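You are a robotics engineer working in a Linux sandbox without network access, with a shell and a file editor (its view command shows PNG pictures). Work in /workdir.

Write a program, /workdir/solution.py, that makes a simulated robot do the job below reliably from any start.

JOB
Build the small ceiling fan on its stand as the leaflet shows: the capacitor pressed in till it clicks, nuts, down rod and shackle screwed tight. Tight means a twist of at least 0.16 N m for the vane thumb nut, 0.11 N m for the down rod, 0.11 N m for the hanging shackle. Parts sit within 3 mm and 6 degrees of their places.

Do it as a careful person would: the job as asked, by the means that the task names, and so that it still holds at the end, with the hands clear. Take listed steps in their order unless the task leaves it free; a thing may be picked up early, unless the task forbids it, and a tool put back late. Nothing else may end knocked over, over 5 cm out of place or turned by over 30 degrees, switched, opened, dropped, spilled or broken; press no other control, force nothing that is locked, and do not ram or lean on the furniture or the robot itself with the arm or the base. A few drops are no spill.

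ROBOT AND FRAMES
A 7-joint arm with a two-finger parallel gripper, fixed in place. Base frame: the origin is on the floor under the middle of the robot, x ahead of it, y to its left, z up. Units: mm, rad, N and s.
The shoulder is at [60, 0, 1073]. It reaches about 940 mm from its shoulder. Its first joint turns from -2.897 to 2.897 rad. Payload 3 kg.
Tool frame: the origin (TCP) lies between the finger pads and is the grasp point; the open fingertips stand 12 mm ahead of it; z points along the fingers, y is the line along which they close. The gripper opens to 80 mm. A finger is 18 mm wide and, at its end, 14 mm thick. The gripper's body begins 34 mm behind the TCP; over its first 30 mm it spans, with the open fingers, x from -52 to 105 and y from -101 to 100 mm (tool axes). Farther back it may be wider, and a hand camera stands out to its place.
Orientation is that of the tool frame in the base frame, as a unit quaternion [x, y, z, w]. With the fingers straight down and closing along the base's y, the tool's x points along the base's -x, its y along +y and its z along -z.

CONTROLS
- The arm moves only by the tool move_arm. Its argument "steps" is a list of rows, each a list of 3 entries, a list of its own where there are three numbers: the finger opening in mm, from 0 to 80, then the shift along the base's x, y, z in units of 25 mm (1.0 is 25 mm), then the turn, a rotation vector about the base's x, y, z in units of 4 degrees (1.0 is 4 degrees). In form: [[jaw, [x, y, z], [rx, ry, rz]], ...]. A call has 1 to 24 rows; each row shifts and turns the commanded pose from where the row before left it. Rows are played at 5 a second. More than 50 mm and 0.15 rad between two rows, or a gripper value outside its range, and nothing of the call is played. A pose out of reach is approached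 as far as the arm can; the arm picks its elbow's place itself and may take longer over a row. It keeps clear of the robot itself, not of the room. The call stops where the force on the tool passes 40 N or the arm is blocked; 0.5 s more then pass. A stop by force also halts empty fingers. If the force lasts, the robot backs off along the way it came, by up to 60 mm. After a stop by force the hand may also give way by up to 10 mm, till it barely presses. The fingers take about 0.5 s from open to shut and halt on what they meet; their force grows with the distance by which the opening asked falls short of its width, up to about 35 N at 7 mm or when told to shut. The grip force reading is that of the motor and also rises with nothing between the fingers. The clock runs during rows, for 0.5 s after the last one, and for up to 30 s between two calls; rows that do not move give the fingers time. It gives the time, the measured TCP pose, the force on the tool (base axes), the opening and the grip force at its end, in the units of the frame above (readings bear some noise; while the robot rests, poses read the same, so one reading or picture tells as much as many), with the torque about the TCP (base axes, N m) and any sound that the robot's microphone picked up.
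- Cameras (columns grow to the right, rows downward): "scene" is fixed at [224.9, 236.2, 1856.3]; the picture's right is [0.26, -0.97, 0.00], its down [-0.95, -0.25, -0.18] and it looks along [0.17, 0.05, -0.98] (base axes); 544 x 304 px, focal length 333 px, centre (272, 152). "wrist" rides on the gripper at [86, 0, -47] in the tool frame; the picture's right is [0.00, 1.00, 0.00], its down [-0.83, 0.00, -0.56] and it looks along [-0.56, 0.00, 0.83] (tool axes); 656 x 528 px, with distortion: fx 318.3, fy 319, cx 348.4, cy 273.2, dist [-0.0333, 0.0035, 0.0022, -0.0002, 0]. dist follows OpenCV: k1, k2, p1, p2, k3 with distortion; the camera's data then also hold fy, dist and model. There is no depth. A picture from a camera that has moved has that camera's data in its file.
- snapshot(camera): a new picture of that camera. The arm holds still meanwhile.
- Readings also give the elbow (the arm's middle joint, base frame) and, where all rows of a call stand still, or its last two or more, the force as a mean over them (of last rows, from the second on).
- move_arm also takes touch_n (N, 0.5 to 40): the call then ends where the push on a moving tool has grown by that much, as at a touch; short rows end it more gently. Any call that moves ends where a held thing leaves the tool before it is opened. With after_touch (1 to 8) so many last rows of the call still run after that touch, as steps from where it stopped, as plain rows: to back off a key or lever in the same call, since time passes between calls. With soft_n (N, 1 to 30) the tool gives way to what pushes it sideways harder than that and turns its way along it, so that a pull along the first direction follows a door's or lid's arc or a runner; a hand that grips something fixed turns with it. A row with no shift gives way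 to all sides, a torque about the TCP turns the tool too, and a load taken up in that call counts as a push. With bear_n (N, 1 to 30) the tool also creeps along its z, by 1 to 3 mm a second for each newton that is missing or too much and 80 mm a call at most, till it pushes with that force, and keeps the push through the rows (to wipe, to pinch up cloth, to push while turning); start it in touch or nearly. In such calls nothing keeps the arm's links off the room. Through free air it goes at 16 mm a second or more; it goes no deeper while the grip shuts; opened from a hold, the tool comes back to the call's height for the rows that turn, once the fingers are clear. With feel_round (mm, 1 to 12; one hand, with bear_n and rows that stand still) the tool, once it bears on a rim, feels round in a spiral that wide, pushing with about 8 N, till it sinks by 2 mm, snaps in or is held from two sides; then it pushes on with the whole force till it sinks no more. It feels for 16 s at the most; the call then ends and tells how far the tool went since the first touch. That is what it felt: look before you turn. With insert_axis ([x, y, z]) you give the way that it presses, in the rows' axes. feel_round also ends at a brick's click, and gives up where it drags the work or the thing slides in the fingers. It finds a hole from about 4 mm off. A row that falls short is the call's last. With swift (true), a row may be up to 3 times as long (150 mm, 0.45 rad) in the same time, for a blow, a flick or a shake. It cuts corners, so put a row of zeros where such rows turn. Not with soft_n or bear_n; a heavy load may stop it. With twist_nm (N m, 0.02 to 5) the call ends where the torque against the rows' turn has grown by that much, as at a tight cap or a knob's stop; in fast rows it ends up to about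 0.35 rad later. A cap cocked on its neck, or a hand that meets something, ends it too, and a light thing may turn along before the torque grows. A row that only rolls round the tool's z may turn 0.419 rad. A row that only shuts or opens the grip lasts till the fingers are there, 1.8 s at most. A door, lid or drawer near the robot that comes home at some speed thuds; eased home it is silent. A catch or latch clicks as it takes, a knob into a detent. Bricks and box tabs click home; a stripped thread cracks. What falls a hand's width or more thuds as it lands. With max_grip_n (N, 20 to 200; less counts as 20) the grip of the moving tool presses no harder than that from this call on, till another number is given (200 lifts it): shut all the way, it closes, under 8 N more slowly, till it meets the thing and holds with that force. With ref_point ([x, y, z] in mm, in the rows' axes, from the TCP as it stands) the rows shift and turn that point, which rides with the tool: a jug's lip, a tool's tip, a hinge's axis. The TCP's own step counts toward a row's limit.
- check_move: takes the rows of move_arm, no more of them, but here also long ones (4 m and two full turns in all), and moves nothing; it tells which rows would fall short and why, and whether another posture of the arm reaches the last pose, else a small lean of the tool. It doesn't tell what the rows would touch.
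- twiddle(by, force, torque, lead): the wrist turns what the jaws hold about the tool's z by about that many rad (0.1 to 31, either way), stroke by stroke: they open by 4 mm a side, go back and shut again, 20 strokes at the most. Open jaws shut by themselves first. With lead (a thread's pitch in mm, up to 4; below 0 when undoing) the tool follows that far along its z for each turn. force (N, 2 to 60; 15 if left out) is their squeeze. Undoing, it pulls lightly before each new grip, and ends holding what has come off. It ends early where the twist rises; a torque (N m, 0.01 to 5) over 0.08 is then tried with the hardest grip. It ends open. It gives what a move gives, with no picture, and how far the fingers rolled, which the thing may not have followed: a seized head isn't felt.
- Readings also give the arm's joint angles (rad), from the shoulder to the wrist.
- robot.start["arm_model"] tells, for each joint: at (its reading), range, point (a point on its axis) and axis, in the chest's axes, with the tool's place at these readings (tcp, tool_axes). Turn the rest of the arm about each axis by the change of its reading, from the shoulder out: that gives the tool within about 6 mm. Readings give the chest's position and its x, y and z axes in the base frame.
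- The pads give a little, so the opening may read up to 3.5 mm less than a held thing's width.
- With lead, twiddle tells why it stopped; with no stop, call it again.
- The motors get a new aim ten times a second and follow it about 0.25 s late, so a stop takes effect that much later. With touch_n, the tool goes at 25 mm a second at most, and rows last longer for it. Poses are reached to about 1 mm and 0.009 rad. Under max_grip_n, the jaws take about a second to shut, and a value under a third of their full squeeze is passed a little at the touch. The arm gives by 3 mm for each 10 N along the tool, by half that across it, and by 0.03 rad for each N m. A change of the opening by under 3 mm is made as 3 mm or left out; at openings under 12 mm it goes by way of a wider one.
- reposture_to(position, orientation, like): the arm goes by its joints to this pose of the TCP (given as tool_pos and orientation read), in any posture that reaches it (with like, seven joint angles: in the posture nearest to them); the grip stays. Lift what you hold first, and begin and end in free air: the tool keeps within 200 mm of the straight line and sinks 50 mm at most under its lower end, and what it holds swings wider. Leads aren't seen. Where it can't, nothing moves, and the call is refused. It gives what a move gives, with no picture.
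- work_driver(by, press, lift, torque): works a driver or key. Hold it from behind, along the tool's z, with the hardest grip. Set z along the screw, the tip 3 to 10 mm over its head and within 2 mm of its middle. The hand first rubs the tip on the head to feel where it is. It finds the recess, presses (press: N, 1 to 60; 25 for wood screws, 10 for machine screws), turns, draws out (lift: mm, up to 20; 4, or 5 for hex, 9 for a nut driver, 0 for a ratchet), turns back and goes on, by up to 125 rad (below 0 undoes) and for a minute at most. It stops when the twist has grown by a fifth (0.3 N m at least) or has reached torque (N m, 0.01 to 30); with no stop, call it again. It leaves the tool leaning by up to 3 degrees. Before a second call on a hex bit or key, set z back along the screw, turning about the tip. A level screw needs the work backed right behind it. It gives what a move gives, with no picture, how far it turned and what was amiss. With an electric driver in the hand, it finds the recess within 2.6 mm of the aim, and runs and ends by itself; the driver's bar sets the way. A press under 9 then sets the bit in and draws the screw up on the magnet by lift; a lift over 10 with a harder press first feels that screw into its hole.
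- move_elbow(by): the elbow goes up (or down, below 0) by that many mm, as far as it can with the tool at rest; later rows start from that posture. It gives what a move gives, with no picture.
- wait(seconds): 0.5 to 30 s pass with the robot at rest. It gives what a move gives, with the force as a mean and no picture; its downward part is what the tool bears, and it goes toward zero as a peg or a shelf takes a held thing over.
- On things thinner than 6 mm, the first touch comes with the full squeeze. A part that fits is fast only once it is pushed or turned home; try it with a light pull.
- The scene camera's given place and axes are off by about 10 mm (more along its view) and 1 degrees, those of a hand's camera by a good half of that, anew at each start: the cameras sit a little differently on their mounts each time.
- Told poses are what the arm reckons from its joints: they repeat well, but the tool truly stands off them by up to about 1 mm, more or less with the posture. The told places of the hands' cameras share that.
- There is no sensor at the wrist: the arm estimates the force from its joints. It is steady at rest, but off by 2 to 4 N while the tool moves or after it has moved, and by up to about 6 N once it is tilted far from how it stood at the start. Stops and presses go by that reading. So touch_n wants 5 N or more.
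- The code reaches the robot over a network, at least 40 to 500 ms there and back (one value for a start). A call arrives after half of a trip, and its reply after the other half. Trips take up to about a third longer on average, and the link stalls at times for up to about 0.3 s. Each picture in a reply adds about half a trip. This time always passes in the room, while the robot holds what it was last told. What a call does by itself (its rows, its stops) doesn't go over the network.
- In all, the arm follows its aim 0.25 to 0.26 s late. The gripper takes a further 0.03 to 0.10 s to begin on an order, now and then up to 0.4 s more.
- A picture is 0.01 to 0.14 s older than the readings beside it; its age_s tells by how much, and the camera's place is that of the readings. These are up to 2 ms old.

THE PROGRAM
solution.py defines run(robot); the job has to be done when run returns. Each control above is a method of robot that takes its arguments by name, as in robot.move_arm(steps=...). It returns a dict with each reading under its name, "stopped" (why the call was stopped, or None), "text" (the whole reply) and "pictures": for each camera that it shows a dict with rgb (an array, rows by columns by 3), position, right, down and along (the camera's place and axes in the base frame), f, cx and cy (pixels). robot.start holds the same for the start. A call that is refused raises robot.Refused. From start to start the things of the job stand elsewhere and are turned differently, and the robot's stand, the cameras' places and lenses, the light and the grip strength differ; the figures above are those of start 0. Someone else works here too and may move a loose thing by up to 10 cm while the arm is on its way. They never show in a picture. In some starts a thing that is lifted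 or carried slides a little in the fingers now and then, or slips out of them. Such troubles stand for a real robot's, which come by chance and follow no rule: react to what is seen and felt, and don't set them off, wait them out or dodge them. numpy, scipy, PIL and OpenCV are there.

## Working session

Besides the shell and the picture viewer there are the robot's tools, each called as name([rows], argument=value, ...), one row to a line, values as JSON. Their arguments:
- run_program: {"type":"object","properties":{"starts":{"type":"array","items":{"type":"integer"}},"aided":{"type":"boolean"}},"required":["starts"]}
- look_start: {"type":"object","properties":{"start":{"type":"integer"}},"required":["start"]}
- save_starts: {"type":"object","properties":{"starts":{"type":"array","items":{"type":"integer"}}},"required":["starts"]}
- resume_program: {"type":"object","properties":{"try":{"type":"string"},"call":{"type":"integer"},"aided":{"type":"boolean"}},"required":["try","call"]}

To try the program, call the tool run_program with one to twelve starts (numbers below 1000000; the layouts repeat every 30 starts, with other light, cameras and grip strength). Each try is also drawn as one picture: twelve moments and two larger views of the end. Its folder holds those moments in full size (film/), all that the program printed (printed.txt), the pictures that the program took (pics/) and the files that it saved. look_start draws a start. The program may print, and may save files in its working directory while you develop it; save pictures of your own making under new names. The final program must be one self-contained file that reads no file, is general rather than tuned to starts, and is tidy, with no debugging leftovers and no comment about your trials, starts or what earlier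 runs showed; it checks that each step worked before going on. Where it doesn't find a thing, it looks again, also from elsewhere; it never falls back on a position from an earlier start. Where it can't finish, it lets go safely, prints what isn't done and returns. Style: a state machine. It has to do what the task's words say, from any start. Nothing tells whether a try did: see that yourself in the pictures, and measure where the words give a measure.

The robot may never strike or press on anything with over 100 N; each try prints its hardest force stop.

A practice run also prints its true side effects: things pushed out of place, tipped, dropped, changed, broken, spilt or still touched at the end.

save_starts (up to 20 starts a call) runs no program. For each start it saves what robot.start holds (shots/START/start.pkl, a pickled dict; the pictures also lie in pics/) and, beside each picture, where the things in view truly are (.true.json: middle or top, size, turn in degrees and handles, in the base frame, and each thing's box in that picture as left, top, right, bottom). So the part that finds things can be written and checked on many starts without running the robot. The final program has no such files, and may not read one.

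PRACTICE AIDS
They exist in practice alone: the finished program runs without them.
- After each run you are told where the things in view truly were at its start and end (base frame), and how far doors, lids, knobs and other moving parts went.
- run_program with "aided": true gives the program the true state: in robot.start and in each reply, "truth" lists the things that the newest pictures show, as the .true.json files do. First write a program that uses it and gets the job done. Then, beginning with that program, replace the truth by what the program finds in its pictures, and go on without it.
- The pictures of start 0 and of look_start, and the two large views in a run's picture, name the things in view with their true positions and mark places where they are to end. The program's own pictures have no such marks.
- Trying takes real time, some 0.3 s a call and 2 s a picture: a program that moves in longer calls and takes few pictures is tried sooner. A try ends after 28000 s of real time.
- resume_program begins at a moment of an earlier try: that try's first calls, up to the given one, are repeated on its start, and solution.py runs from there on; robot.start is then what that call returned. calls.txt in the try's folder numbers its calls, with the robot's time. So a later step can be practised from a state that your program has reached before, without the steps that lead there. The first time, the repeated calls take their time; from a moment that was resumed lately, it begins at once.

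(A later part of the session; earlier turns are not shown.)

```bash
cd /workdir; cat src/80_planner.py
```

```text
# ---------------------------------------------------------------------- choosing the grip

PAD_MIDDLE = 3.0
MOST_LEAN = 58 * DEG
REGRIP_COST = 4.0
NEIGHBOURHOOD = 200.0
VANE_TIP, VANE_PIVOT, STEEP = np.array([260, 0, 7.0]), np.array([66, 0, 3.0]), 78 * DEG
STUD_GRIP, STUD_OPENING = 16 * Z, 22.0


@dataclasses.dataclass(eq=False)
class Move:
    """How to take a part and where to put it: on a seat, or aside if `seat` is None.

    `grip` is the tool's pose in the part's frame, `tool` its pose at the taking, and `goal` the
    part's pose when it is let go.
    """

    part: Part
    hold: Hold
    grip: np.ndarray
    tool: np.ndarray
    goal: np.ndarray
    seat: int
    cost: float

    def swept(self):
        """Points of the hand at both ends of the move, and of the part at its goal."""
        hand = np.vstack([HAND.surface(12.0), fingers(round(self.hold.opening)).surface(3.5)])
        return np.vstack([place(self.tool, hand), place(self.goal @ self.grip, hand),
                          place(self.goal, self.part.kind.shape.surface(4.0))])


def on_its_tip(kind, frame):
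    return kind is VANES and np.isclose(tilt(frame), STEEP)


def laying_down(frame, grip):
    """The way from a vane's standing on its tip to its lying on the rests: its last pose, and the tool's poses.

    The vane swings about its tip and turns between the pads, while the tool comes upright.
    """
    tip, start, shares = place(frame, VANE_TIP), frame @ grip, np.linspace(0.1, 1, 10)[:, None]
    tips = tip + shares ** 8 * (VANE_RESTS + 1 + VANE_TIP[2] - tip[2]) * Z
    vanes = pose(tips, turn(-shares * STEEP * frame[:3, 1])) @ pose(-tip) @ frame
    axes = turn(np.minimum(shares / 0.65, 1) ** 2 * swing(start[:3, 2], -Z)) @ start[:3, :3]
    return vanes[-1], pose(place(vanes, VANE_PIVOT[None])[:, 0], axes) @ pose(-place(inverse(grip), VANE_PIVOT))


def first_of(moves):
    return next(filter(None, moves), None)


def cheapest(moves):
    return min(filter(None, moves), key=lambda move: move.cost, default=None)


def enclosed(shape, grip, opening):
    """Whether the hand can take up that grip on the shape without touching it."""
    points = place(inverse(grip), shape.surface(3.0))
    return not (HAND.contains(points[points[:, 2] < -5] - 4 * Z).any() or fingers(round(opening)).contains(points).any())


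@functools.cache
def grips(kind, hold, cramped):
    """The tool's poses in the part's frame for a hold, and their costs. Cramped ones use the pads' ends."""
    found, costs = [], []
    leans = np.arange(hold.leans[0], hold.leans[1] + 1, 4) * DEG
    offsets = itertools.product((0, 3, 4.5, 6, 8.5), (-5, 0, 5)) if cramped else ((0, 0), (3, 0), (6, 0))
    for spin, roll, lean, (back, side) in itertools.product(hold.spins, hold.rolls, leans, offsets):
        axes = about(Z, spin * DEG) @ about(X, roll * DEG) @ about(Y, lean) @ pointing_down(0.0)
        grip = pose(hold.centre - axes @ (side, 0, PAD_MIDDLE + back), axes)
        if enclosed(kind.shape, grip, hold.opening):
            found.append(grip)
            costs.append(0.5 * abs(np.sin(lean / 2)) + 0.03 * (back - 3) ** 2 + 0.2 * abs(side))
    return np.array(found), np.array(costs) + 3 * (hold is not kind.holds[0]) + 2 * cramped


def pinches(part):
    """Grips on whatever sticks out of a part as it lies, where the pads meet it about face to face.

    Gives a makeshift hold for each width, with its grips and their costs.
    """
    shape, found = part.kind.shape, {}
    yaw, slope, lean = grid(circle(12) / 2, np.array([-0.24, 0, 0.24]), np.arange(-56, 57, 7) * DEG).T
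    for axes in part.frame[:3, :3].T @ about(Z, yaw) @ about(X, slope) @ about(Y, lean) @ pointing_down(0.0):
        for side, depth in itertools.product((-12, -6, 0, 6, 12), (11, 16)):
            points = (shape.surface(3.0) - shape.middle) @ axes - side * X
            points = points[np.abs(points[:, 0]) < 9]
            tip = points[:, 2].min(initial=np.inf) + depth
            pad = points[points[:, 2] < tip]
            low, high = pad[:, 1].min(initial=0), pad[:, 1].max(initial=0)
            if 10 < high - low < 65 and np.ptp(points[points[:, 2] < tip + 2, 1]) < high - low + 1.5:
                touches = pad[pad[:, 1] < pad[:, 1].min() + 0.8].mean(0), pad[pad[:, 1] > pad[:, 1].max() - 0.8].mean(0)
                skew, width = length((touches[1] - touches[0])[::2]) / (high - low), 2 * np.ceil((high - low) / 2)
                grip = pose(shape.middle + axes @ (side, (low + high) / 2, tip - 12), axes)
                if skew < 0.2 and enclosed(shape, grip, width + 7):
                    cost = 15 * skew + (16 - depth) / 5 + length(grip[:3, 3] - shape.middle) / 8
                    found.setdefault(width, []).extend((grip @ twin, cost) for twin in turns(2))
    return [(Hold((0, 0, 0), width, makeshift=True), *map(np.array, zip(*some))) for width, some in found.items()]


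def backed(hold, tools, by):
    """Tool poses drawn back along the way by which the open fingers come onto a part."""
    closing = tools[..., :3, 1]
    return pose(by * (-tools[..., :3, 2] if hold.wall else unit(Z - closing * closing[..., 2:]))) @ tools


def room(tools, opening, heights, spare=0):
    """How far the hand could sink from each pose, keeping its least distance plus `spare` sideways."""
    gaps = [np.minimum(heights.gap_of(some, fingers(round(opening)).surface(3.5), 2 + spare) - 1.4,
                       heights.gap_of(some, HAND.surface(12.0), 8 + 2 * spare) - 4 - spare)
            for some in np.array_split(tools, len(tools) // 50 + 1)]
    return np.concatenate(gaps)


def ease(kinematics, tools, heights):
    """The cost of the arm's posture at each tool pose; infinite where it will not do."""
    joints, reached = kinematics.postures(tools)
    links, wrist = kinematics.links(joints)
    cost = 2 * length(yaw_and_lean(tools)[1]) ** 2 + 0.1 * (joints[:, 6] - kinematics.range[6].mean()) ** 2
    for angle, distance in ((0.6, 60), (0.4, 35), (0.25, 20)):
        cost += 0.7 * ~kinematics.at_ease(joints, wrist, angle, distance)
    usable = reached & kinematics.at_ease(joints, wrist, 0.15, 8) & (heights.link_gap(links) > 5)
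    return np.where(usable, cost, np.inf)


def upright_pose(kinematics, position, heights, opening, yaws=circle(24)):
    """The easiest free tool pose that points straight down at a position, and its cost."""
    tools = pose(position, pointing_down(yaws))
    cost = ease(kinematics, tools, heights) + 10 * np.maximum(-room(tools, opening, heights), 0)
    return tools[cost.argmin()], cost.min()


class Planner:
    """Finds the cheapest way for one part to a seat: in one grip, or by way of resting places.

    The parts in `gone` are reckoned to be out of the way. The resting places leave room for the `waiting`
    move. The height maps are of `now`, of the `final` time when the part is fitted, and of `both`.
    """

    def __init__(self, kinematics, scene, part, seat=None, gone=(), waiting=None):
        self.kinematics, self.scene, self.part, self.kind = kinematics, scene, part, part.kind
        self.seat = scene.free_seats(part.kind)[0] if seat is None else seat
        self.waiting, self.home, self.known_values = waiting, scene.shifted(-scene.drawn), {}
        self.now = scene.heights(part, *gone)
        self.both = self.final = self.home.heights(part, *gone, vanes=self.kind is not VANES)
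        if scene.drawn.any():
            self.both = HeightMap([], np.maximum(self.now.tops, self.final.tops))

    def reaching(self, hold, frames, some_grips, heights, may_rise=0.0, most_slope=0.8, most_lean=MOST_LEAN):
        """For each grip, the least cost over the part's poses, and the tool's pose for that."""
        tools = (frames[None] @ some_grips[:, None]).reshape(-1, 4, 4)
        cost, rise = np.full(len(tools), np.inf), np.zeros(len(tools))
        live = np.flatnonzero((-tools[:, 2, 2] > np.cos(most_lean)) & (np.abs(tools[:, 2, 1]) < most_slope))
        rise[live] = np.maximum(-room(tools[live], hold.opening, heights), 0)
        live, tools = live[rise[live] <= may_rise], raised(tools, rise)
        live = live[room(backed(hold, tools[live], 15), hold.opening, heights) >= 0]
        if len(live):
            cost[live] = ease(self.kinematics, tools[live], heights) + rise[live] / 60 + 4 * tools[live, 2, 1] ** 2
            live = live[np.isfinite(cost[live])]
            for spare in (2, 6):
                cost[live] += room(tools[live], hold.opening, heights, spare) < -0.01
        best = np.arange(len(some_grips)) * len(frames) + cost.reshape(len(some_grips), -1).argmin(1)
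        return cost[best], tools[best]

    def taking(self, hold, some_grips, heights):
        """The costs and tool poses for taking the part where it lies. A pose that has failed costs more."""
        kind, frame = self.kind, self.part.frame
        frames = (pose(frame[:3, 3], stood(frame[:3, 2])) if kind.round else frame) @ turns(kind.symmetry)
        if kind.reversible:
            frames = np.concatenate([frames, spun(kind.shape, frames, X, np.pi)])
        cost, tools = self.reaching(hold, frames, some_grips, heights)
        return cost + 4 * sum(alike(tools, failed, (1, 1, 1, 0.1)) for failed in self.scene.failed), tools

    def seating(self, hold, some_grips):
        """The costs and tool poses for putting the part on its seat, as far down as it goes in the hand."""
        kind, seat = self.kind, self.home.seat(self.kind, self.seat)
        if hold.makeshift:
            return np.full(len(some_grips), np.inf), some_grips
        frames = raised(seat, 0.0 if kind.snaps else kind.rest) @ turns(1 if kind is VANES else 24)
        cost, tools = self.reaching(hold, frames, some_grips, self.final, kind.entry - 20 if kind.slides else 1.5)
        camera_outward = np.sum(tools[:, :3, 0] * seat[:3, 0], 1) > 0
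        return cost + 3 * (kind is VANES) * camera_outward, tools

    def resting(self, hold, frame, some_grips):
        """The costs and tool poses for setting the part down in a pose, and for laying it down from its tip."""
        frames, tipped = frame @ turns(min(self.kind.symmetry, 12)), on_its_tip(self.kind, frame)
        cost, tools = self.reaching(hold, frames, some_grips, self.both, most_slope=0.25,
                                    most_lean=75 * DEG if tipped else MOST_LEAN)
        for k in np.flatnonzero(np.isfinite(cost) & tipped):
            path = laying_down(frame, some_grips[k])[1]
            free = room(path, hold.opening, self.both).min() > 0
            cost[k] += ease(self.kinematics, path, self.both).max() / 4 if free else np.inf
        return cost, tools

    def roomy_spots(self, count=4):
        """The spots of the boards and the table that are clear for the part, and where the hand is freest."""
        scene, heights, radius = self.scene, self.both, min(self.kind.shape.radius, 45)
        spots = np.vstack([scene.table, *(place(board, patch((0, 0), 100, 25, [0])) for board in scene.boards)])
        footprints = spots[:, None] + (0.7 * radius + 6) * heading(circle(12))
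        away = length((spots - self.home.motor[:3, 3])[:, :2]) / (150 + 2 * radius)
        clear = ((heights.gap(spots[:, None], radius + 8) > -0.5) & (away > 0.65)
                 & (np.abs(heights.under(footprints) - spots[:, 2:]).max(1) < 0.5))
        if self.waiting is not None:
            swept = self.waiting.swept()
            low = HeightMap([swept[swept[:, 2] < BOARD_TOP + 2 * self.kind.shape.radius + 12]])
            clear &= low.gap(spots[:, None], radius + 26) > -0.5
            away = np.minimum(away, length(spots - self.waiting.part.middle) / NEIGHBOURHOOD)
        if not clear.any():
            return
        spots, away = spots[clear], np.minimum(away[clear], 1)
        ways = np.concatenate([pointing_down(circle(8), lean * DEG * heading(circle(8) + np.pi / 2))
                               for lean in (-45, 0, 45)])
        tools = pose(spots[:, None] + 18 * Z, ways).reshape(-1, 4, 4)
        cost = np.where(room(tools, 36, heights, 4) >= 0, ease(self.kinematics, tools, heights), np.inf)
        freedom = np.exp(-cost / 3).reshape(len(spots), -1).sum(1) * away ** 6
        for _ in range(count):
            if freedom.max() > 0:
                spot = spots[freedom.argmax()]
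                freedom[length(spots - spot) < 120] = 0
                yield spot

    def lanes(self):
        """Poses for a vane on its free rests, flat or a little rolled.

        An overturned one lies either way round, or stands on its tip to be laid down right side up.
        """
        lanes = self.scene.boards[0] @ pose([(-150, y, VANE_RESTS - BOARD_TOP) for y in (-85, 0, 85)])
        attitudes = spun(VANE, pose(), X, np.array([0, -15, 15]) * DEG)
        if self.part.frame[2, 2] < 0:
            attitudes = np.array([*pose(axes=about(X, np.pi)) @ attitudes, *pose(265 * X, about(Y, np.pi)) @ attitudes,
                                  pose(VANE_TIP, about(Y, STEEP)) @ pose(-VANE_TIP)])
        points = VANE.surface(4.0)
        frames = (lanes[self.both.gap_of(lanes, points, 8) > -0.8, None] @ attitudes).reshape(-1, 4, 4)
        frames = raised(frames, 0.3 - self.both.gap_of(frames, points, 0))
        return frames[place(frames, points)[..., 2].min(1) < VANE_RESTS + 2]

    def places(self):
        """Free poses for the part: a vane's on the rests; others' at roomy spots, and near the motor's rim.

        There the hand can lean with its camera downward, which it takes to turn a small part upright.
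        """
        shape, scene = self.kind.shape, self.scene
        if self.kind is VANES:
            return self.lanes()
        upright, overturned = turns(1 if self.kind.round else 4), self.part.frame[2, 2] < -0.5
        ways = np.vstack([heading(circle(8)), *[-Z] * int(overturned)])
        attitudes = np.concatenate([upright, pose(axes=stood(ways)) @ pose(-shape.middle)])
        frames = [pose(spot) @ attitudes for spot in self.roomy_spots()]
        if shape.radius < 35 and self.waiting is None and not scene.drawn.any():
            frames += [pose(spot) @ (attitudes if overturned else upright)
                       for spot in place(scene.motor, 74 * heading(circle(3)))]
        frames = np.concatenate([attitudes[:0], *frames])
        frames = raised(frames, 0.3 - scene.floor().gap_of(frames, shape.surface(4.0), 0))
        return frames[self.both.gap_of(frames, shape.surface(4.0), 6) > -0.5]

    def options(self, cramped):
        """Each hold with its grips and their costs."""
        return [(hold, *grips(self.kind, hold, cramped)) for hold in self.kind.holds]

    def values(self, cramped):
        """For each resting place, the cost of getting from there to the seat, were the part to lie a little low.

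        A vane that is right side up on its rests can always be fitted, and a fallen one is better off there anyhow.
        """
        if cramped not in self.known_values:
            options = self.options(cramped)
            onward = final = np.concatenate([self.seating(hold, some)[0] for hold, some, _ in options])
            there = np.array([np.concatenate([self.resting(hold, frame, some)[0] + cost for hold, some, cost in options])
                              for frame in raised(self.places, -0.7)]).reshape(-1, len(final))
            most = np.full(len(there), 30 if self.scene.fallen(self.part) else np.inf)
            most[(self.places[:, 2, 2] > 0) & (self.kind is VANES)] = 0
            for _ in range(3):
                values = np.minimum((there + onward).min(1), most) + REGRIP_COST
                onward = np.minimum(final, (there + values[:, None]).min(0, initial=np.inf))
            self.known_values[cramped] = values
        return self.known_values[cramped]

    def setting_aside(self, hold, some_grips, cramped):
        """The costs and tool poses for going on by way of a resting place. One that was tried before costs more."""
        cost, tools = np.full(len(some_grips), np.inf), some_grips.copy()
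        for frame, value in zip(self.places, self.values(cramped)):
            if np.isfinite(value):
                there, tools_there = self.resting(hold, frame, some_grips)
                there += value + length((frame - self.part.frame)[:3, 3]) / 300
                there += REGRIP_COST * sum(alike(frame, rest, (0, 0, 1, 0.03)) for rest in self.part.rests)
                better = there < cost
                cost[better], tools[better] = there[better], tools_there[better]
        return cost, tools

    def complete(self, hold, some_grips, costs, tools, aside, cramped):
        """The best move that begins with one of these grips, or None. Nothing is fitted while the stand is away."""
        if not aside and self.scene.drawn.any():
            return None
        onward, ends = self.setting_aside(hold, some_grips, cramped) if aside else self.seating(hold, some_grips)
        k = (costs + onward).argmin()
        move = Move(self.part, hold, some_grips[k], tools[k], ends[k] @ inverse(some_grips[k]),
                    None if aside else self.seat, costs[k] + onward[k])
        return move if np.isfinite(move.cost) else None

    def plan(self, aside, cramped, pinch=False):
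        """The best move to the seat or aside, by one of the part's holds or else by a pinch; or None."""
        moves = []
        for hold, some, cost in pinches(self.part) if pinch else self.options(cramped):
            first, tools = self.taking(hold, some, self.now)
            live = np.isfinite(first)
            if live.any():
                moves.append(self.complete(hold, some[live], (cost + first)[live], tools[live], aside, cramped))
        return cheapest(moves)

    def best(self):
        """The move to make, or None if the part cannot be taken by one of its holds."""
        return (self.plan(aside=False, cramped=False)
                or cheapest([self.plan(aside=True, cramped=False), self.plan(aside=False, cramped=True)])
                or self.plan(aside=True, cramped=True))

    def openness(self, heights):
        """2 if the part can be taken without leaning the hand far, 1 if only by leaning it, else 0."""
        takings = (self.taking(hold, some, heights) for hold, some, _ in self.options(False))
        return max((np.isfinite(cost) * (1 + (tilt(tools) > 150 * DEG))).max() for cost, tools in takings)

    def pinching(self):
        return self.plan(aside=True, cramped=True, pinch=True)


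def clearing(kinematics, scene, part, waiting=None):
    """The move that gets a part out of the way, or None."""
    planner = Planner(kinematics, scene, part, waiting=waiting)
    return planner.plan(aside=True, cramped=False) or planner.plan(aside=True, cramped=True) or planner.pinching()


def before_vanes(kinematics, scene):
    """The move that saves a part from being shut in under a vane, or None."""
    vanes = np.vstack([place(scene.seat(VANES, seat), VANE.surface(12.0)) for seat in scene.free_seats(VANES)])
    for part in scene.loose():
        if part.kind is not VANES and length((vanes - part.middle)[:, :2]).min() < 70 + part.kind.shape.radius:
            planner = Planner(kinematics, scene, part, gone=scene.loose())
            shut_in = planner.openness(planner.final) < max(planner.openness(planner.now), 1)
            if shut_in and (move := clearing(kinematics, scene, part)):
                return move
    return None


def unblocking(kinematics, scene, part, seat):
    """The move that takes away a neighbour of a part or of its seat which keeps the hand from them, or None."""
    ends = np.array([part.middle, scene.motor[:3, 3]])
    distances = {other: length((ends - other.middle)[:, :2]).min() for other in scene.loose() if other is not part}
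    near = sorted((other for other in distances if distances[other] < NEIGHBOURHOOD),
                  key=lambda other: distances[other] + 100 * (other.kind is RODS))
    for gone in [[other] for other in near] + [near]:
        waiting = Planner(kinematics, scene, part, seat, gone).best()
        if waiting and (move := first_of(clearing(kinematics, scene, other, waiting) for other in gone)):
            return move
    return None


def due(scene, kind):
    """The loose parts of a kind, those on top and near the motor first. A fallen vane goes before all others."""
    parts = sorted((part for part in scene.loose() if part.kind is kind),
                   key=lambda part: (scene.covered(part), length(part.middle - scene.motor[:3, 3])))
    return parts[:1] if parts and scene.fallen(parts[0]) else parts


def next_move(kinematics, scene, kind):
    """The move that brings a part of this kind nearer to a seat, or None. The seat over the vanes' board comes last."""
    seat = max(scene.free_seats(kind),
               key=lambda seat: length(place(scene.seat(kind, seat), 100 * X) - scene.boards[0][:3, 3]))
    planners = [Planner(kinematics, scene, part, seat) for part in due(scene, kind)]
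    ways = (Planner.best, lambda planner: unblocking(kinematics, scene, planner.part, seat), Planner.pinching)
    first = before_vanes(kinematics, scene) if kind is VANES else None
    return first or first_of(way(planner) for way in ways for planner in planners)


def clear_shifts(scene, ways, lengths):
    """The shifts of the stand, toward one of the bearings and by one of the lengths, on which it meets nothing.

    Its feet stay on what is known to be table.
    """
    loose, ground = scene.loose(), scene.floor()
    ground.tops[ground.cells(scene.table)] = BOARD_TOP
    around = scene.heights(*(part for part in scene.parts if part not in loose), motor=False)
    fan = np.vstack([place(frame, shape.surface(4.0)) for shape, frame in scene.bodies(*loose)])
    feet = place(scene.motor @ ARMS, 90 * X[None])[:, 0]
    for way in heading(ways):
        along = np.outer(lengths, way)
        on_table = ground.spread(70)[ground.cells(feet + along[:, None])].min(1) > TABLE
        yield from along[np.cumprod(on_table & (around.gap_of(pose(along), fan, 4) > -0.5)).astype(bool)]


def nearer_place(kinematics, scene):
    """The shift of the stand, toward the arm and as short as will do, that brings all its threads in reach."""
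    heights, inward = HeightMap([]), bearing(kinematics.shoulder - scene.motor[:3, 3])
    threads = np.vstack([(scene.motor @ kind.seats)[:, :3, 3] + kind.thread.height * Z
                         for kind in LEAFLET_ORDER if kind.thread])
    shifts = [np.zeros(3), *clear_shifts(scene, inward + np.arange(-40, 41, 20) * DEG, np.arange(11, 45, 11))]
    costs = [sum(min(upright_pose(kinematics, thread + shift, heights, 0)[1] ** 2, 50) for thread in threads)
             + (4 + length(shift) / 20) * shift.any() for shift in shifts]
    return shifts[np.argmin(costs)]


def freeing_shift(kinematics, scene, kind, tried):
    """The shortest shift of the stand that lets the hand get at a part of this kind, with some to spare; or None."""
    parts = [part for part in due(scene, kind) if length(part.middle - scene.motor[:3, 3]) < 380]
    shifts = sorted(clear_shifts(scene, circle(18), np.arange(12, 169, 12)), key=length)
    for spare, shift, part in itertools.product((12, 0), shifts, parts):
        if length(shift) > spare and all(length(shift - other) > 15 for other in tried):
            there = scene.shifted(shift - spare * unit(shift))
            cost = upright_pose(kinematics, place(scene.motor, STUD_GRIP) + shift, there.heights(), STUD_OPENING)[1]
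            if cost < 8 and Planner(kinematics, there, part).best():
                return shift
    return None
```

```bash
cd /workdir; grep -v "^    \(seen\|grip\|on fan\)" runs/027_start12/log.txt | cut -c1-190 | head -70; cat dev/hook.py
```

```text
0 t=0 cpu=0 FIND_FAN 
23 t=59 cpu=9 SURVEY 
54 t=171 cpu=42 INSPECT vane [240. 489. 766.] t0
61 t=189 cpu=54 TAKE vane [240. 489. 766.] t0 H0 lean 12/12 cost 1.5 seat 2 let 0
    .64 move {'touch_n': 8} p [204.  454.8 775.8] F [-1.5  1.3  1.9] T0.27 w 31.0 j3 0.14 j7 0.40 
70 t=214 cpu=54 FIT vane [241. 490. 766.] t0
    .79 move {'touch_n': 6} p [607.1 383.5 827.2] F [0.2 1.3 1.3] T0.21 w 21.1 j3 -0.13 j7 0.66 stopped in row 18: touch
81 t=233 cpu=54 CHECK vane [657. 371. 818.] t0
86 t=242 cpu=55 INSPECT vane [181. 550. 766.] t0
94 t=262 cpu=58 TAKE vane [181. 550. 766.] t0 H0 lean 0/0 cost 3.9 seat 0 let 0
    .97 move {'touch_n': 8} p [143.  512.2 776.1] F [-1.8 -1.   1.8] T0.04 w 31.0 j3 0.05 j7 0.69 
103 t=280 cpu=58 FIT vane [181. 550. 766.] t0
    .112 move {'touch_n': 6} p [438.7 340.3 826.7] F [-1.8  0.2  1.7] T0.18 w 21.1 j3 0.54 j7 -2.90 stopped in row 17: touch
114 t=301 cpu=58 CHECK vane [401. 302. 818.] t0
120 t=319 cpu=59 INSPECT vane [121. 610. 766.] t0
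128 t=337 cpu=62 TAKE vane [121. 610. 766.] t0 H0 lean 12/12 cost 0.7 seat 1 let 0
    .131 move {'touch_n': 8} p [ 85.1 574.2 776. ] F [-1.7  0.7  2.5] T0.20 w 31.0 j3 0.30 j7 0.74 
137 t=354 cpu=62 FIT vane [121. 611. 766.] t0
   INJECT vane at 0.55 [294. 618. 824.]
!! fit: the part has slipped out of the fingers
138 t=359 cpu=62 RECOVER 
140 t=362 cpu=63 REGAIN 
149 t=384 cpu=63 SEEK 
164 t=432 cpu=77 INSPECT vane [325. 618. 750.] t5
171 t=447 cpu=79 TAKE vane [325. 619. 750.] t6 H0 lean 6/0 cost 1.0 seat 1 let 0
    .174 move {'touch_n': 8} p [320.2 567.1 763.8] F [-1.7  1.1  1.3] T0.10 w 31.0 j3 0.34 j7 -0.14 
180 t=462 cpu=79 FIT vane [325. 619. 750.] t6
    .188 move {'touch_n': 6} p [482.9 507.2 826.3] F [-0.9  1.1  0.9] T0.07 w 21.1 j3 0.38 j7 -0.73 stopped in row 18: touch
190 t=477 cpu=80 CHECK vane [468. 559. 818.] t1
195 t=489 cpu=81 INSPECT thumb nut [612. 223. 755.] t0
202 t=506 cpu=82 TAKE thumb nut [611. 223. 755.] t0 H0 lean 20/20 cost 0.8 seat 2 let 0
    .205 move {'touch_n': 8} p [610.4 225.6 765.4] F [-1.5  0.7  1.5] T0.30 w 34.1 j3 0.18 j7 -0.78 
211 t=519 cpu=82 FIT thumb nut [611. 223. 755.] t0
    .218 move {'touch_n': 6} p [581.8 394.  846.5] F [-3.9 -1.4  2.9] T0.38 w 23.5 j3 0.30 j7 -0.76 stopped in row 6: touch
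    .219 move {'bear_n': 8, 'feel_round': 4, 'insert_axis': [0, 0, -1]} p [581.5 393.2 841. ] F [-3.6 -1.2  3.2] T0.23 w 23.3 j3 0.29 j7 -0.76 the tool went since the first touch: [0.0, -0.1
    .220 move {'touch_n': 8} p [581.5 393.2 841. ] F [-3.3 -0.8  2.9] T0.26 w 23.3 j3 0.29 j7 -0.75 stopped in row 3: touch
222 t=541 cpu=83 TIGHTEN thumb nut [582. 391. 831.] t1
    .224 move {'touch_n': 8} p [582.5 391.8 843.9] F [-2.   0.9  0.9] T-0.12 w 33.4 j3 0.34 j7 -0.49 
    .229 twid {'by': 31, 'lead': 1.0, 'force': 15.0, 'torque': 0.28} p [582.5 391.4 840.2] F [-0.9 -0.9  0.4] T0.01 w 38.4 j3 -0.45 j7 2.07 fingers rolled: 18.675 | strokes: 7
    .231 twid {'by': 31, 'lead': 1.0, 'force': 15.0, 'torque': 0.28} p [582.3 390.6 838.5] F [-2.9 -0.3  1.8] T0.02 w 38.2 j3 -0.24 j7 2.01 fingers rolled: 18.675 | strokes: 7
    .233 twid {'by': 31, 'lead': 1.0, 'force': 15.0, 'torque': 0.28} p [581.9 390.7 838.4] F [-2.3 -0.5  2.9] T0.13 w 38.4 j3 0.10 j7 0.41 fingers rolled: 1.117 | strokes: 4 | stopped: TIGHT
234 t=708 cpu=83 CHECK thumb nut [582. 391. 831.] t1
239 t=717 cpu=84 INSPECT thumb nut [493. 137. 751.] t43
246 t=734 cpu=85 TAKE thumb nut [493. 137. 751.] t43 H0 lean 27/16 cost 3.6 seat 0 let 0
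    .249 move {'touch_n': 8} p [488.3 141.4 760.6] F [-0.9 -0.1  1.8] T0.04 w 33.4 j3 0.12 j7 -0.63 
255 t=749 cpu=85 FIT thumb nut [492. 137. 751.] t43
    .257 elbow
    .263 move {'touch_n': 6} p [457.9 355.6 847.2] F [-1.  -0.2  1.2] T0.12 w 24.0 j3 0.59 j7 -2.00 stopped in row 4: touch
    .264 move {'bear_n': 8, 'feel_round': 4, 'insert_axis': [0, 0, -1]} p [456.7 355.4 841.4] F [-1.1  0.9  1.2] T0.07 w 23.8 j3 0.59 j7 -2.00 the tool went since the first touch: [0.0, 0.0,
    .265 move {'touch_n': 8} p [456.7 355.4 841.4] F [-1.2  0.4  1.7] T0.07 w 23.8 j3 0.59 j7 -2.00 stopped in row 3: touch
267 t=771 cpu=86 TIGHTEN thumb nut [455. 357. 831.] t1
    .269 move {'touch_n': 8} p [455.5 355.9 842.4] F [-1.7  0.2  1.5] T0.11 w 33.6 j3 0.31 j7 -0.69 
    .274 twid {'by': 31, 'lead': 1.0, 'force': 15.0, 'torque': 0.28} p [455.1 356.3 839.7] F [-2.   0.8  2.1] T0.06 w 35.8 j3 -0.73 j7 2.07 fingers rolled: 19.024 | strokes: 7
    .276 twid {'by': 31, 'lead': 1.0, 'force': 15.0, 'torque': 0.28} p [455.1 356.8 838.3] F [-0.9  1.8  0.7] T0.05 w 35.5 j3 -0.74 j7 2.06 fingers rolled: 18.85 | strokes: 7
    .278 twid {'by': 31, 'lead': 1.0, 'force': 15.0, 'torque': 0.28} p [454.9 356.6 839.6] F [-1.4  0.6  1. ] T0.09 w 35.5 j3 -0.38 j7 -0.57 fingers rolled: 3.229 | strokes: 5 | stopped: TIG
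279 t=951 cpu=86 CHECK thumb nut [455. 357. 831.] t1
284 t=963 cpu=87 INSPECT thumb nut [475.  73. 751.] t50
291 t=980 cpu=89 TAKE thumb nut [475.  73. 751.] t49 H0 lean 12/44 cost 8.0 seat 1 let 0
    .294 move {'touch_n': 8} p [471.3  67.4 760.9] F [-0.9  0.4 -0.1] T0.02 w 32.6 j3 -0.14 j7 -1.24 
300 t=993 cpu=89 FIT thumb nut [475.  73. 751.] t49
    .308 move {'touch_n': 6} p [487.  485.5 842. ] F [-1.1 -1.2  3. ] T0.14 w 24.0 j3 -0.21 j7 -0.89 stopped in row 9: touch
310 t=1008 cpu=89 TIGHTEN thumb nut [488. 484. 830.] t0
    .312 move {'touch_n': 8} p [487.7 484.3 842.7] F [-0.5 -0.3  2.9] T0.06 w 34.1 j3 -0.01 j7 -0.72 
    .317 twid {'by': 31, 'lead': 1.0, 'force': 15.0, 'torque': 0.28} p [488.6 483.7 839.9] F [-1.8  0.6  1. ] T0.07 w 38.2 j3 -0.33 j7 2.08 fingers rolled: 18.675 | strokes: 7
    .319 twid {'by': 31, 'lead': 1.0, 'force': 15.0, 'torque': 0.28} p [488.5 484.4 837.8] F [-1.4 -0.6  1.7] T0.04 w 38.6 j3 -0.32 j7 2.06 fingers rolled: 18.85 | strokes: 7
    .321 twid {'by': 31, 'lead': 1.0, 'force': 15.0, 'torque': 0.28} p [488.6 483.5 838. ] F [-1.4 -0.4  1.1] T0.02 w 35.8 j3 0.22 j7 -0.63 fingers rolled: 0.977 | strokes: 2 | stopped: TIGH
322 t=1168 cpu=90 CHECK thumb nut [488. 484. 830.] t0
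327 t=1180 cpu=90 LEAVE 
not done: 1 x capacitor
not done: 1 x down rod
def _install(R,job):
    import os,time
    rng=np.random.default_rng(int(time.time()*1000)%100000+os.getpid())
    chance={VANES:.6,NUTS:.6,CAPACITORS:.7,RODS:.9,MOTOR_CANOPIES:.7,SLEEVES:.7,CEILING_CANOPIES:.7,SHACKLES:.7}
    start=int(os.getcwd().split('start')[-1]); chance[VANES]=.55; chance[NUTS]=.5
    decided=set(); Job.MOST_SETBACKS=70; Job.MOST_STEPS=600
    flip=dict(todo=start in(0,12,28),busy=False); choose=Job.choose
    def ch(s):
        if R.t>1500 or not s.scene.free_seats(NUTS): return State.LEAVE
        r=choose(s); m=s.move
        if flip['todo'] and r is State.TAKE and m.part.kind is VANES:
            p=m.part; f=p.frame; p.frame=f@pose(3*Z,about(X,np.pi))@pose(-3*Z); n=Planner(s.kinematics,s.scene,p).best()
            if n and on_its_tip(VANES,n.goal): s.move=n; p.doubted=True; flip.update(todo=False,busy=True); print('   INJECT flip')
            else: p.frame=f
        return r
    Job.choose=ch
    travel=Arm.travel
    def tr(arm,goal,heights):
        if arm.load is not None and R.state in('fit','set_aside'):
            k=job.move.part.kind; key=(k.name,len(job.scene.free_seats(k)))
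            if (key not in decided or k is VANES) and not on_its_tip(k,job.move.goal) and not flip['busy']:
                decided.add(key)
                if rng.random()<chance[k]:
                    path=[arm.tool]
                    for g in route(arm,goal,heights):
                        s=path[-1]; sh,ro=(g-s)[:3,3],turn_vector(g[:3,:3]@s[:3,:3].T); n=int(max(length(sh)/30,length(ro)/.135))+1; u=np.arange(1,n+1)[:,None]/n
                        path.extend(pose(s[:3,3]+u*sh,turn(u*ro)@s[:3,:3]))
                    rows=arm.rows(path[0],path[1:]); f=rng.random(); i=int(f*len(rows)); rows=rows[:i+2]
                    for r in rows[i:]: r[0]=float(min(arm.width+16,80))
                    rows+=[[rows[-1][0],*Arm.STILL]]*3+[[0.0,*Arm.STILL]]*3
                    print('   INJECT',k.name,'at %.2f'%f,place(path[i]@inverse(job.move.grip),k.shape.middle).round())
                    load,arm.load=arm.load,None
                    cut=max(len(rows)-20,0)
                    for a in range(0,cut,24): arm.play(rows[a:min(a+24,cut)])
                    arm.play(rows[cut:]); arm.load=load; arm.read(R.last)
        return travel(arm,goal,heights)
    Arm.travel=tr
    sa=Job.set_aside
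    def sa2(s):
        r=sa(s); flip['busy']=False; return r
    Job.set_aside=sa2
    seek=Job.seek; fails={}
    def sk(s):
        miss=s.scene.missing(); seen={}
        snap=Arm.picture
        def pc(a):
            p=snap(a)
            for t in R.truth or []:
                if any(k.name.split()[-1] in t['name'] and (k is not VANES or t['name']=='fan vane') for k in miss): seen[(t['name'],tuple(np.round(np.array(t['centre'])/4)))]=t
            return p
        Arm.picture=pc
        try: r=seek(s)
        finally: Arm.picture=snap
        for t in seen.values():
            if all(length(p.middle-np.array(t['centre']))>6 for p in s.scene.parts): print('   UNKNOWN',t['name'],t['centre'],t.get('tilt'))
        for k in s.scene.missing():
            fails[k]=fails.get(k,0)+1
            if fails[k]>=2:
                print('   GIVEUP',k.name)
                if k in(VANES,RODS): return State.LEAVE
                n=s.scene.free_seats(k)[-1]; s.scene.parts.append(Part(k,s.scene.seat(k,n),n,True,True))
        return r
    Job.seek=sk
_install(R,job)
```

```bash
cd /workdir; grep -n "" runs/027_start0/log.txt | grep -v "    \(seen\|grip\|on fan\)" | cut -c1-175 | sed -n 1,75p
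```

```text
1:0 t=0 cpu=0 FIND_FAN 
2:    .17 elbow
3:24 t=59 cpu=8 SURVEY 
4:38 t=121 cpu=36 INSPECT thumb nut [631. 290. 751.] t51
5:46 t=147 cpu=39 INSPECT vane [229. 525. 766.] t0
6:54 t=167 cpu=46 TAKE vane [229. 525. 766.] t0 H0 lean 8/8 cost 1.5 seat 2 let 0
8:    .57 move {'touch_n': 8} p [192.2 488.6 775.8] F [ 0.7 -0.4 -0.7] T0.02 w 31.1 j3 0.31 j7 0.61 
9:63 t=189 cpu=47 FIT vane [229. 525. 766.] t0
10:   INJECT vane at 0.07 [229. 524. 786.]
11:!! fit: the part has slipped out of the fingers
12:64 t=192 cpu=47 RECOVER 
13:66 t=195 cpu=47 REGAIN 
14:75 t=215 cpu=47 SEEK 
15:90 t=272 cpu=68 INSPECT vane [230. 525. 766.] t0
16:97 t=288 cpu=70 TAKE vane [230. 525. 766.] t0 H1 lean 20/20 cost 4.2 seat 2 let 0
18:    .100 move {'touch_n': 8} p [170.3 465.6 775.4] F [-0.6 -0.4  0.9] T0.07 w 31.1 j3 0.38 j7 0.52 
19:106 t=305 cpu=71 FIT vane [230. 525. 766.] t0
20:   INJECT vane at 0.17 [276. 523. 809.]
21:!! fit: the part has slipped out of the fingers
22:107 t=308 cpu=71 RECOVER 
23:109 t=311 cpu=71 REGAIN 
24:118 t=331 cpu=71 SEEK 
25:133 t=383 cpu=94 TAKE thumb nut [631. 289. 751.] t51 H2 lean 12/45 cost 14.4 seat None let 0
27:    .136 move {'touch_n': 8} p [639.4 300.6 759.8] F [0.4 0.5 0.4] T0.03 w 35.1 j3 0.11 j7 -0.12 
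28:142 t=404 cpu=94 SET_ASIDE thumb nut [631. 289. 751.] t51
29:   INJECT thumb nut at 0.50 [539. 331. 832.]
30:!! set_aside: the part has slipped out of the fingers
31:144 t=409 cpu=94 RECOVER 
32:146 t=412 cpu=94 REGAIN 
33:    .147 elbow
34:156 t=435 cpu=95 SEEK 
35:171 t=481 cpu=106 INSPECT vane [285. 523. 754.] t0
36:178 t=498 cpu=110 TAKE vane [285. 523. 754.] t0 H0 lean 8/8 cost 1.5 seat 2 let 0
38:    .181 move {'touch_n': 8} p [242.5 491.9 763.4] F [ 0.5 -0.6  0.5] T0.11 w 31.1 j3 0.32 j7 0.67 
39:187 t=515 cpu=110 FIT vane [285. 523. 754.] t0
40:   INJECT vane at 0.26 [329. 518. 833.]
41:!! fit: the part has slipped out of the fingers
42:188 t=518 cpu=110 RECOVER 
43:190 t=521 cpu=110 REGAIN 
44:199 t=541 cpu=111 SEEK 
45:214 t=593 cpu=127 INSPECT vane [330. 519. 753.] t7
46:221 t=610 cpu=129 TAKE vane [330. 519. 753.] t7 H1 lean 7/0 cost 6.1 seat 2 let 0
48:    .224 move {'touch_n': 8} p [253.3 477.7 765.2] F [-0.7  0.1  1. ] T0.16 w 31.1 j3 0.23 j7 1.03 
49:230 t=626 cpu=129 FIT vane [330. 518. 753.] t7
50:   INJECT vane at 0.75 [555. 429. 855.]
51:!! fit: the part has slipped out of the fingers
52:232 t=632 cpu=129 RECOVER 
53:234 t=635 cpu=129 REGAIN 
54:243 t=655 cpu=130 SEEK 
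55:258 t=703 cpu=144 INSPECT vane [578. 445. 813.] t27
56:   INJECT flip
57:265 t=718 cpu=146 TAKE vane [576. 444. 808.] t153 H4 lean 9/70 cost 12.7 seat None let 0
59:    .268 move {'touch_n': 8} p [498.8 446.4 854.5] F [-0.2  0.6  0.6] T0.08 w 31.1 j3 0.10 j7 1.04 
60:274 t=735 cpu=146 SET_ASIDE vane [577. 444. 808.] t153
61:    .277 move {'touch_n': 5} p [266.8 563.  940.8] F [1.  3.1 1.1] T-0.10 w 21.8 j3 0.30 j7 -0.54 stopped in row 13: touch
62:!! set_aside: the part has slipped out of the fingers
63:278 t=752 cpu=146 RECOVER 
64:280 t=755 cpu=146 REGAIN 
65:290 t=781 cpu=147 SEEK 
66:    .293 elbow
67:307 t=836 cpu=166 INSPECT vane [273. 493. 748.] t177
68:314 t=854 cpu=169 TAKE vane [273. 493. 748.] t177 H4 lean 16/4 cost 34.0 seat None let 0
70:    .318 move {'touch_n': 8} p [195.1 457.1 771.3] F [-0.1 -0.6 -0.1] T0.07 w 30.7 j3 0.47 j7 0.44 
71:!! the fingers did not get hold of the vane
72:325 t=875 cpu=172 INSPECT vane [272. 492. 748.] t177
73:327 t=881 cpu=172 SEEK 
74:   UNKNOWN fan vane [108.0, 652.0, 766.0] 0
75:342 t=933 cpu=192 INSPECT vane [270. 502. 749.] t177
76:349 t=950 cpu=196 TAKE vane [270. 502. 748.] t177 H4 lean 16/4 cost 34.0 seat None let 0
78:    .353 move {'touch_n': 8} p [189.4 469.4 769.9] F [-0.8 -0.3 -0.4] T0.05 w 31.1 j3 0.43 j7 0.50 
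79:!! the fingers did not get hold of the vane
80:360 t=971 cpu=198 INSPECT vane [269. 502. 748.] t177
81:362 t=977 cpu=199 SEEK 
82:    .382 elbow
83:389 t=1057 cpu=220 INSPECT vane [268. 511. 748.] t177
```

```bash
cd /workdir; cat src/35_kinds.py; grep -n "^VANE" -A8 src/30_catalogue.py | head -40; cat dev/fl.py | head -40
```

```text
# ------------------------------------------------------------------- the kinds of parts

@dataclasses.dataclass(frozen=True, eq=False)
class Hold:
    """A place where the pads take a part, in the part's frame.

    They close along y, turned about z by one of the `spins` and about x by one of the `rolls`. The
    fingers point down the part's z, or lean from that by an angle within `leans`. A hold on a `wall`
    has one finger inside the part. A `makeshift` hold only serves to move the part elsewhere.
    """

    centre: tuple
    width: float
    spins: tuple = (0,)
    leans: tuple = (-180, 176)
    rolls: tuple = (0,)
    wall: bool = False
    makeshift: bool = False

    @property
    def opening(self):
        return self.width + 9


@dataclasses.dataclass(frozen=True)
class Thread:
    """A thread's pitch, the twist in N m that makes it tight, and the TCP's height and squeeze for turning it."""

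    pitch: float
    tight: float
    height: float
    squeeze: float = 15.0


@dataclasses.dataclass(frozen=True, eq=False)
class Kind:
    """A kind of part: how it looks and may lie, where it is held, and how it is fitted.

    The colour at its `core` points lies within `tints`. It is the same after a turn about z by a
    `symmetry`th of a circle. `seats` are its places in the motor's frame. It meets the top of its
    `carrier` at `entry` over its seat and goes freely down to `rest`. It is held `peek` to one side
    to let the camera see the carrier.
    """

    name: str
    shape: Shape
    core: np.ndarray
    tints: tuple
    attitudes: np.ndarray
    holds: tuple
    seats: np.ndarray
    carrier: Shape
    entry: float
    rest: float = 0.0
    thread: Thread = None
    peek: float = 0.0
    snaps: bool = False
    slides: bool = False
    reversible: bool = False
    symmetry: int = 24
    least_score: float = 0.55

    @property
    def round(self):
        return self.symmetry > 2


def ring(radius, *heights):
    return np.vstack([radius * heading(circle(10)) + height * Z for height in heights])


def by_its_ends(height, leans=(0, 0)):
    return Hold((0, 0, height / 2), height, leans=leans, rolls=(90,), makeshift=True)


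def on_axis(height):
    return pose([height * Z])


WOOD = ((0.05, 0.12, -9), (2, 9, 9))
RED_BROWN = ((0.2, 0.1, -9), (2, 9, 9))
BROWN = ((0.4, 0.6, -9), (2, 9, 9))
YELLOW = ((-0.1, 1.3, -9), (0.5, 9, 9))
BLACK = ((-9, -9, -9), (9, 9, -2.1))
WHITE = ((-0.09, -0.15, -0.9), (0.09, 0.15, 9))
GREY = ((-0.12, -0.15, -1.8), (0.15, 0.45, 9))
STEEL = ((-0.35, -0.3, -9), (0.3, 0.8, 9))

FLAT = about(Z, circle(120))
SLANTED = np.concatenate([FLAT[::2] @ about(Y, pitch * DEG) @ about(X, roll)
                          for pitch in (-16, 0, 16) for roll in (0, np.pi)])
ANY_WAY = stood(np.vstack([sphere(170), heading(circle(24))]))
UP_OR_FLAT = stood(np.vstack([Z, heading(circle(120))]))
ANY_WAY_AND_SPIN = (ANY_WAY[:, None] @ about(Z, circle(6) / 2)).reshape(-1, 3, 3)

VANES = Kind("vane", VANE, grid(np.arange(150.0, 240, 15), [-16.0, 16.0], [8.5]), RED_BROWN, FLAT,
             (Hold((100, 0, 7), 22, (0, 180), (-44, 44)), Hold((66, 0, 8), 22, (0, 180), (-44, 44)),
              *(Hold((x, 0, 7), 22, (0, 180), (-32, 32), (-22, -11, 11, 22), makeshift=True) for x in (100, 66)),
              Hold((66, 0, -1), 22, (0, 180), (-48, 48), (165, 180, 195), makeshift=True),
              *(Hold((x, 0, 8), 41.2 + x / 16, (0, 180), (-44, 44), makeshift=True) for x in (140, 185, 230))),
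             ARMS, MOTOR, entry=17.5, peek=22, symmetry=1, least_score=0.6)
NUTS = Kind("thumb nut", NUT, ring(8, 9, 13), STEEL, ANY_WAY, (Hold((0, 0, 9), 24.6), by_its_ends(14)),
            ARMS @ pose((STUD_AT, 0, 6)), MOTOR, entry=11.5, rest=6, thread=Thread(1.0, 0.16, 19), least_score=0.58)
CAPACITORS = Kind("capacitor", CAPACITOR, ring(4, 10, 26), YELLOW, ANY_WAY, (Hold((0, 0, 27), 19.7), by_its_ends(36)),
                  pose([SOCKET_AT * X]), MOTOR, entry=7.4, rest=7, snaps=True)
RODS = Kind("down rod", ROD, ring(3, 30, 75, 120), GREY, UP_OR_FLAT,
            (Hold((0, 0, 141), 17.6), *(Hold((0, 0, z), 17.6, leans=(44, 136), makeshift=True) for z in (80, 30))),
            on_axis(0), MOTOR, entry=15.5, rest=10, thread=Thread(1.5, 0.11, 147, squeeze=30), least_score=0.5)
MOTOR_CANOPIES = Kind("motor canopy", MOTOR_CANOPY, ring(28, 25, 42), WHITE, ANY_WAY,
                      (Hold((0, 0, 63), 32), Hold((0, 41.8, 4), 3.7, (0, 180), (140, 220), wall=True)),
                      on_axis(0), ROD, entry=117, slides=True)
SLEEVES = Kind("sleeve", SLEEVE, ring(11, 10, 22), YELLOW, ANY_WAY, (Hold((0, 0, 24), 28), by_its_ends(30)),
               on_axis(68), ROD, entry=101, slides=True, reversible=True)
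CEILING_CANOPIES = Kind("ceiling canopy", CEILING_CANOPY, ring(25, 25, 38), BROWN, ANY_WAY,
                        (Hold((0, 36.6, 43), 4.1, (0, 180), (-40, 40), wall=True),
                         Hold((0, 0, 4), 30, leans=(120, 240))),
                        on_axis(98), ROD, entry=71, slides=True)
SHACKLES = Kind("shackle", SHACKLE, grid([-9.0, 9], [-6.0, 0, 6], [30.0, 36, 42]), BLACK, ANY_WAY_AND_SPIN,
                (Hold((0, 0, 37), 29.6), Hold((0, 0, 21), 25, spins=(90,)), by_its_ends(50, (0, 176))),
                on_axis(155), ROD, entry=14, rest=8, thread=Thread(1.5, 0.11, 44), symmetry=2, least_score=0.5)
LEAFLET_ORDER = (VANES, NUTS, CAPACITORS, RODS, MOTOR_CANOPIES, SLEEVES, CEILING_CANOPIES, SHACKLES)
EASIEST_SEEN_FIRST = (VANES, MOTOR_CANOPIES, CEILING_CANOPIES, RODS, SLEEVES, CAPACITORS, SHACKLES, NUTS)


7:VANE_RESTS = TABLE + 19.5
8-MOTOR_TOP = TABLE + 72
9-ARMS = pose(axes=about(Z, np.array([180, 60, -60]) * DEG))
10-PIN_AT, STUD_AT, SOCKET_AT = 55.0, 76.0, 25.0
11-
12-
13-def rounded(x, y, radius, start, end):
14-    return [(x + radius * np.cos(a), y + radius * np.sin(a)) for a in np.linspace(start, end, 4) * DEG]
15-
--
29:VANE = Shape([
30-    block((46.2, 200), (-11, 11), (0, 6)),
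31-    Lathe([(2.95, 5.9), (3.0, 5.9), (3.0, 6), (2.95, 6)], pose(PIN_AT * X)),
32-    Lathe([(3.55, 5.9), (3.6, 5.9), (3.6, 6), (3.55, 6)], pose(STUD_AT * X)),
33-    Prism(rounded(117.7, -16.5, 7.7, 180, 270) + rounded(240, -8, 20, 270, 360)
34-          + rounded(240, 8, 20, 0, 90) + rounded(117.7, 16.5, 7.7, 90, 180),
35-          -2.5, 0, pose(8.5 * Z, about(X, 7.2 * DEG)))], spacing=4.0)
36-NUT = Shape([Lathe([(2.9, 0), (7, 0), (7, 4), (12.3, 4), (12.3, 14), (2.9, 14)])])
37-CAPACITOR = Shape([Lathe([(0, 0), (8.6, 0), (9.85, 1.2), (9.85, 36), (0, 36)])])
import pickle,fz,cv2,numpy as np
from fan import *
import fan as F
C=pickle.load(open('/workdir/dev/cases.pkl','rb'))
def case(i):
    c=C[i]; S,K=fz.scene(c['s']); S.motor=c['motor']; S.parts=[Part(fz.KN[n],f.copy(),s) for n,f,s in c['parts']]; return S,K,fz.KN[c['kind']]
def top(S,k,label='',centre=None,half=300,extra=()):
    H=S.heights(); c=np.array(H.cells(S.motor[:3,3]*.8 if centre is None else centre)); n=half//2
    t=np.pad(H.tops,200,mode='edge')[c[0]+200-n:c[0]+200+n,c[1]+200-n:c[1]+200+n]
    im=cv2.applyColorMap((np.sqrt(np.clip((t-740)/170,0,1))*255).astype(np.uint8),cv2.COLORMAP_VIRIDIS)
    for pts,col in [(place(p.frame,p.kind.shape.surface(3.0)),(0,0,255)) for p in S.loose() if p.kind is k]+list(extra):
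        u,v=H.cells(pts); u=u-c[0]+n; v=v-c[1]+n; ok=(u>=0)&(v>=0)&(u<2*n)&(v<2*n); im[u[ok],v[ok]]=col
    im=np.ascontiguousarray(im[::-1,::-1]); cv2.putText(im,label,(3,14),0,.5,(255,255,255)); return im
def sheet(ims,w=6):
    ims=ims+[ims[0]*0]*(-len(ims)%w); cv2.imwrite('/workdir/view/a.png',np.vstack([np.hstack(ims[i:i+w]) for i in range(0,len(ims),w)]))
if __name__=='__main__':
    ims=[]
    for i in range(len(C)):
        S,K,k=case(i); ims.append(top(S,k,'%d L%d %s'%(i,C[i]['s'],k.name),S.motor[:3,3]-(0,110,0),270))
    sheet(ims)
```

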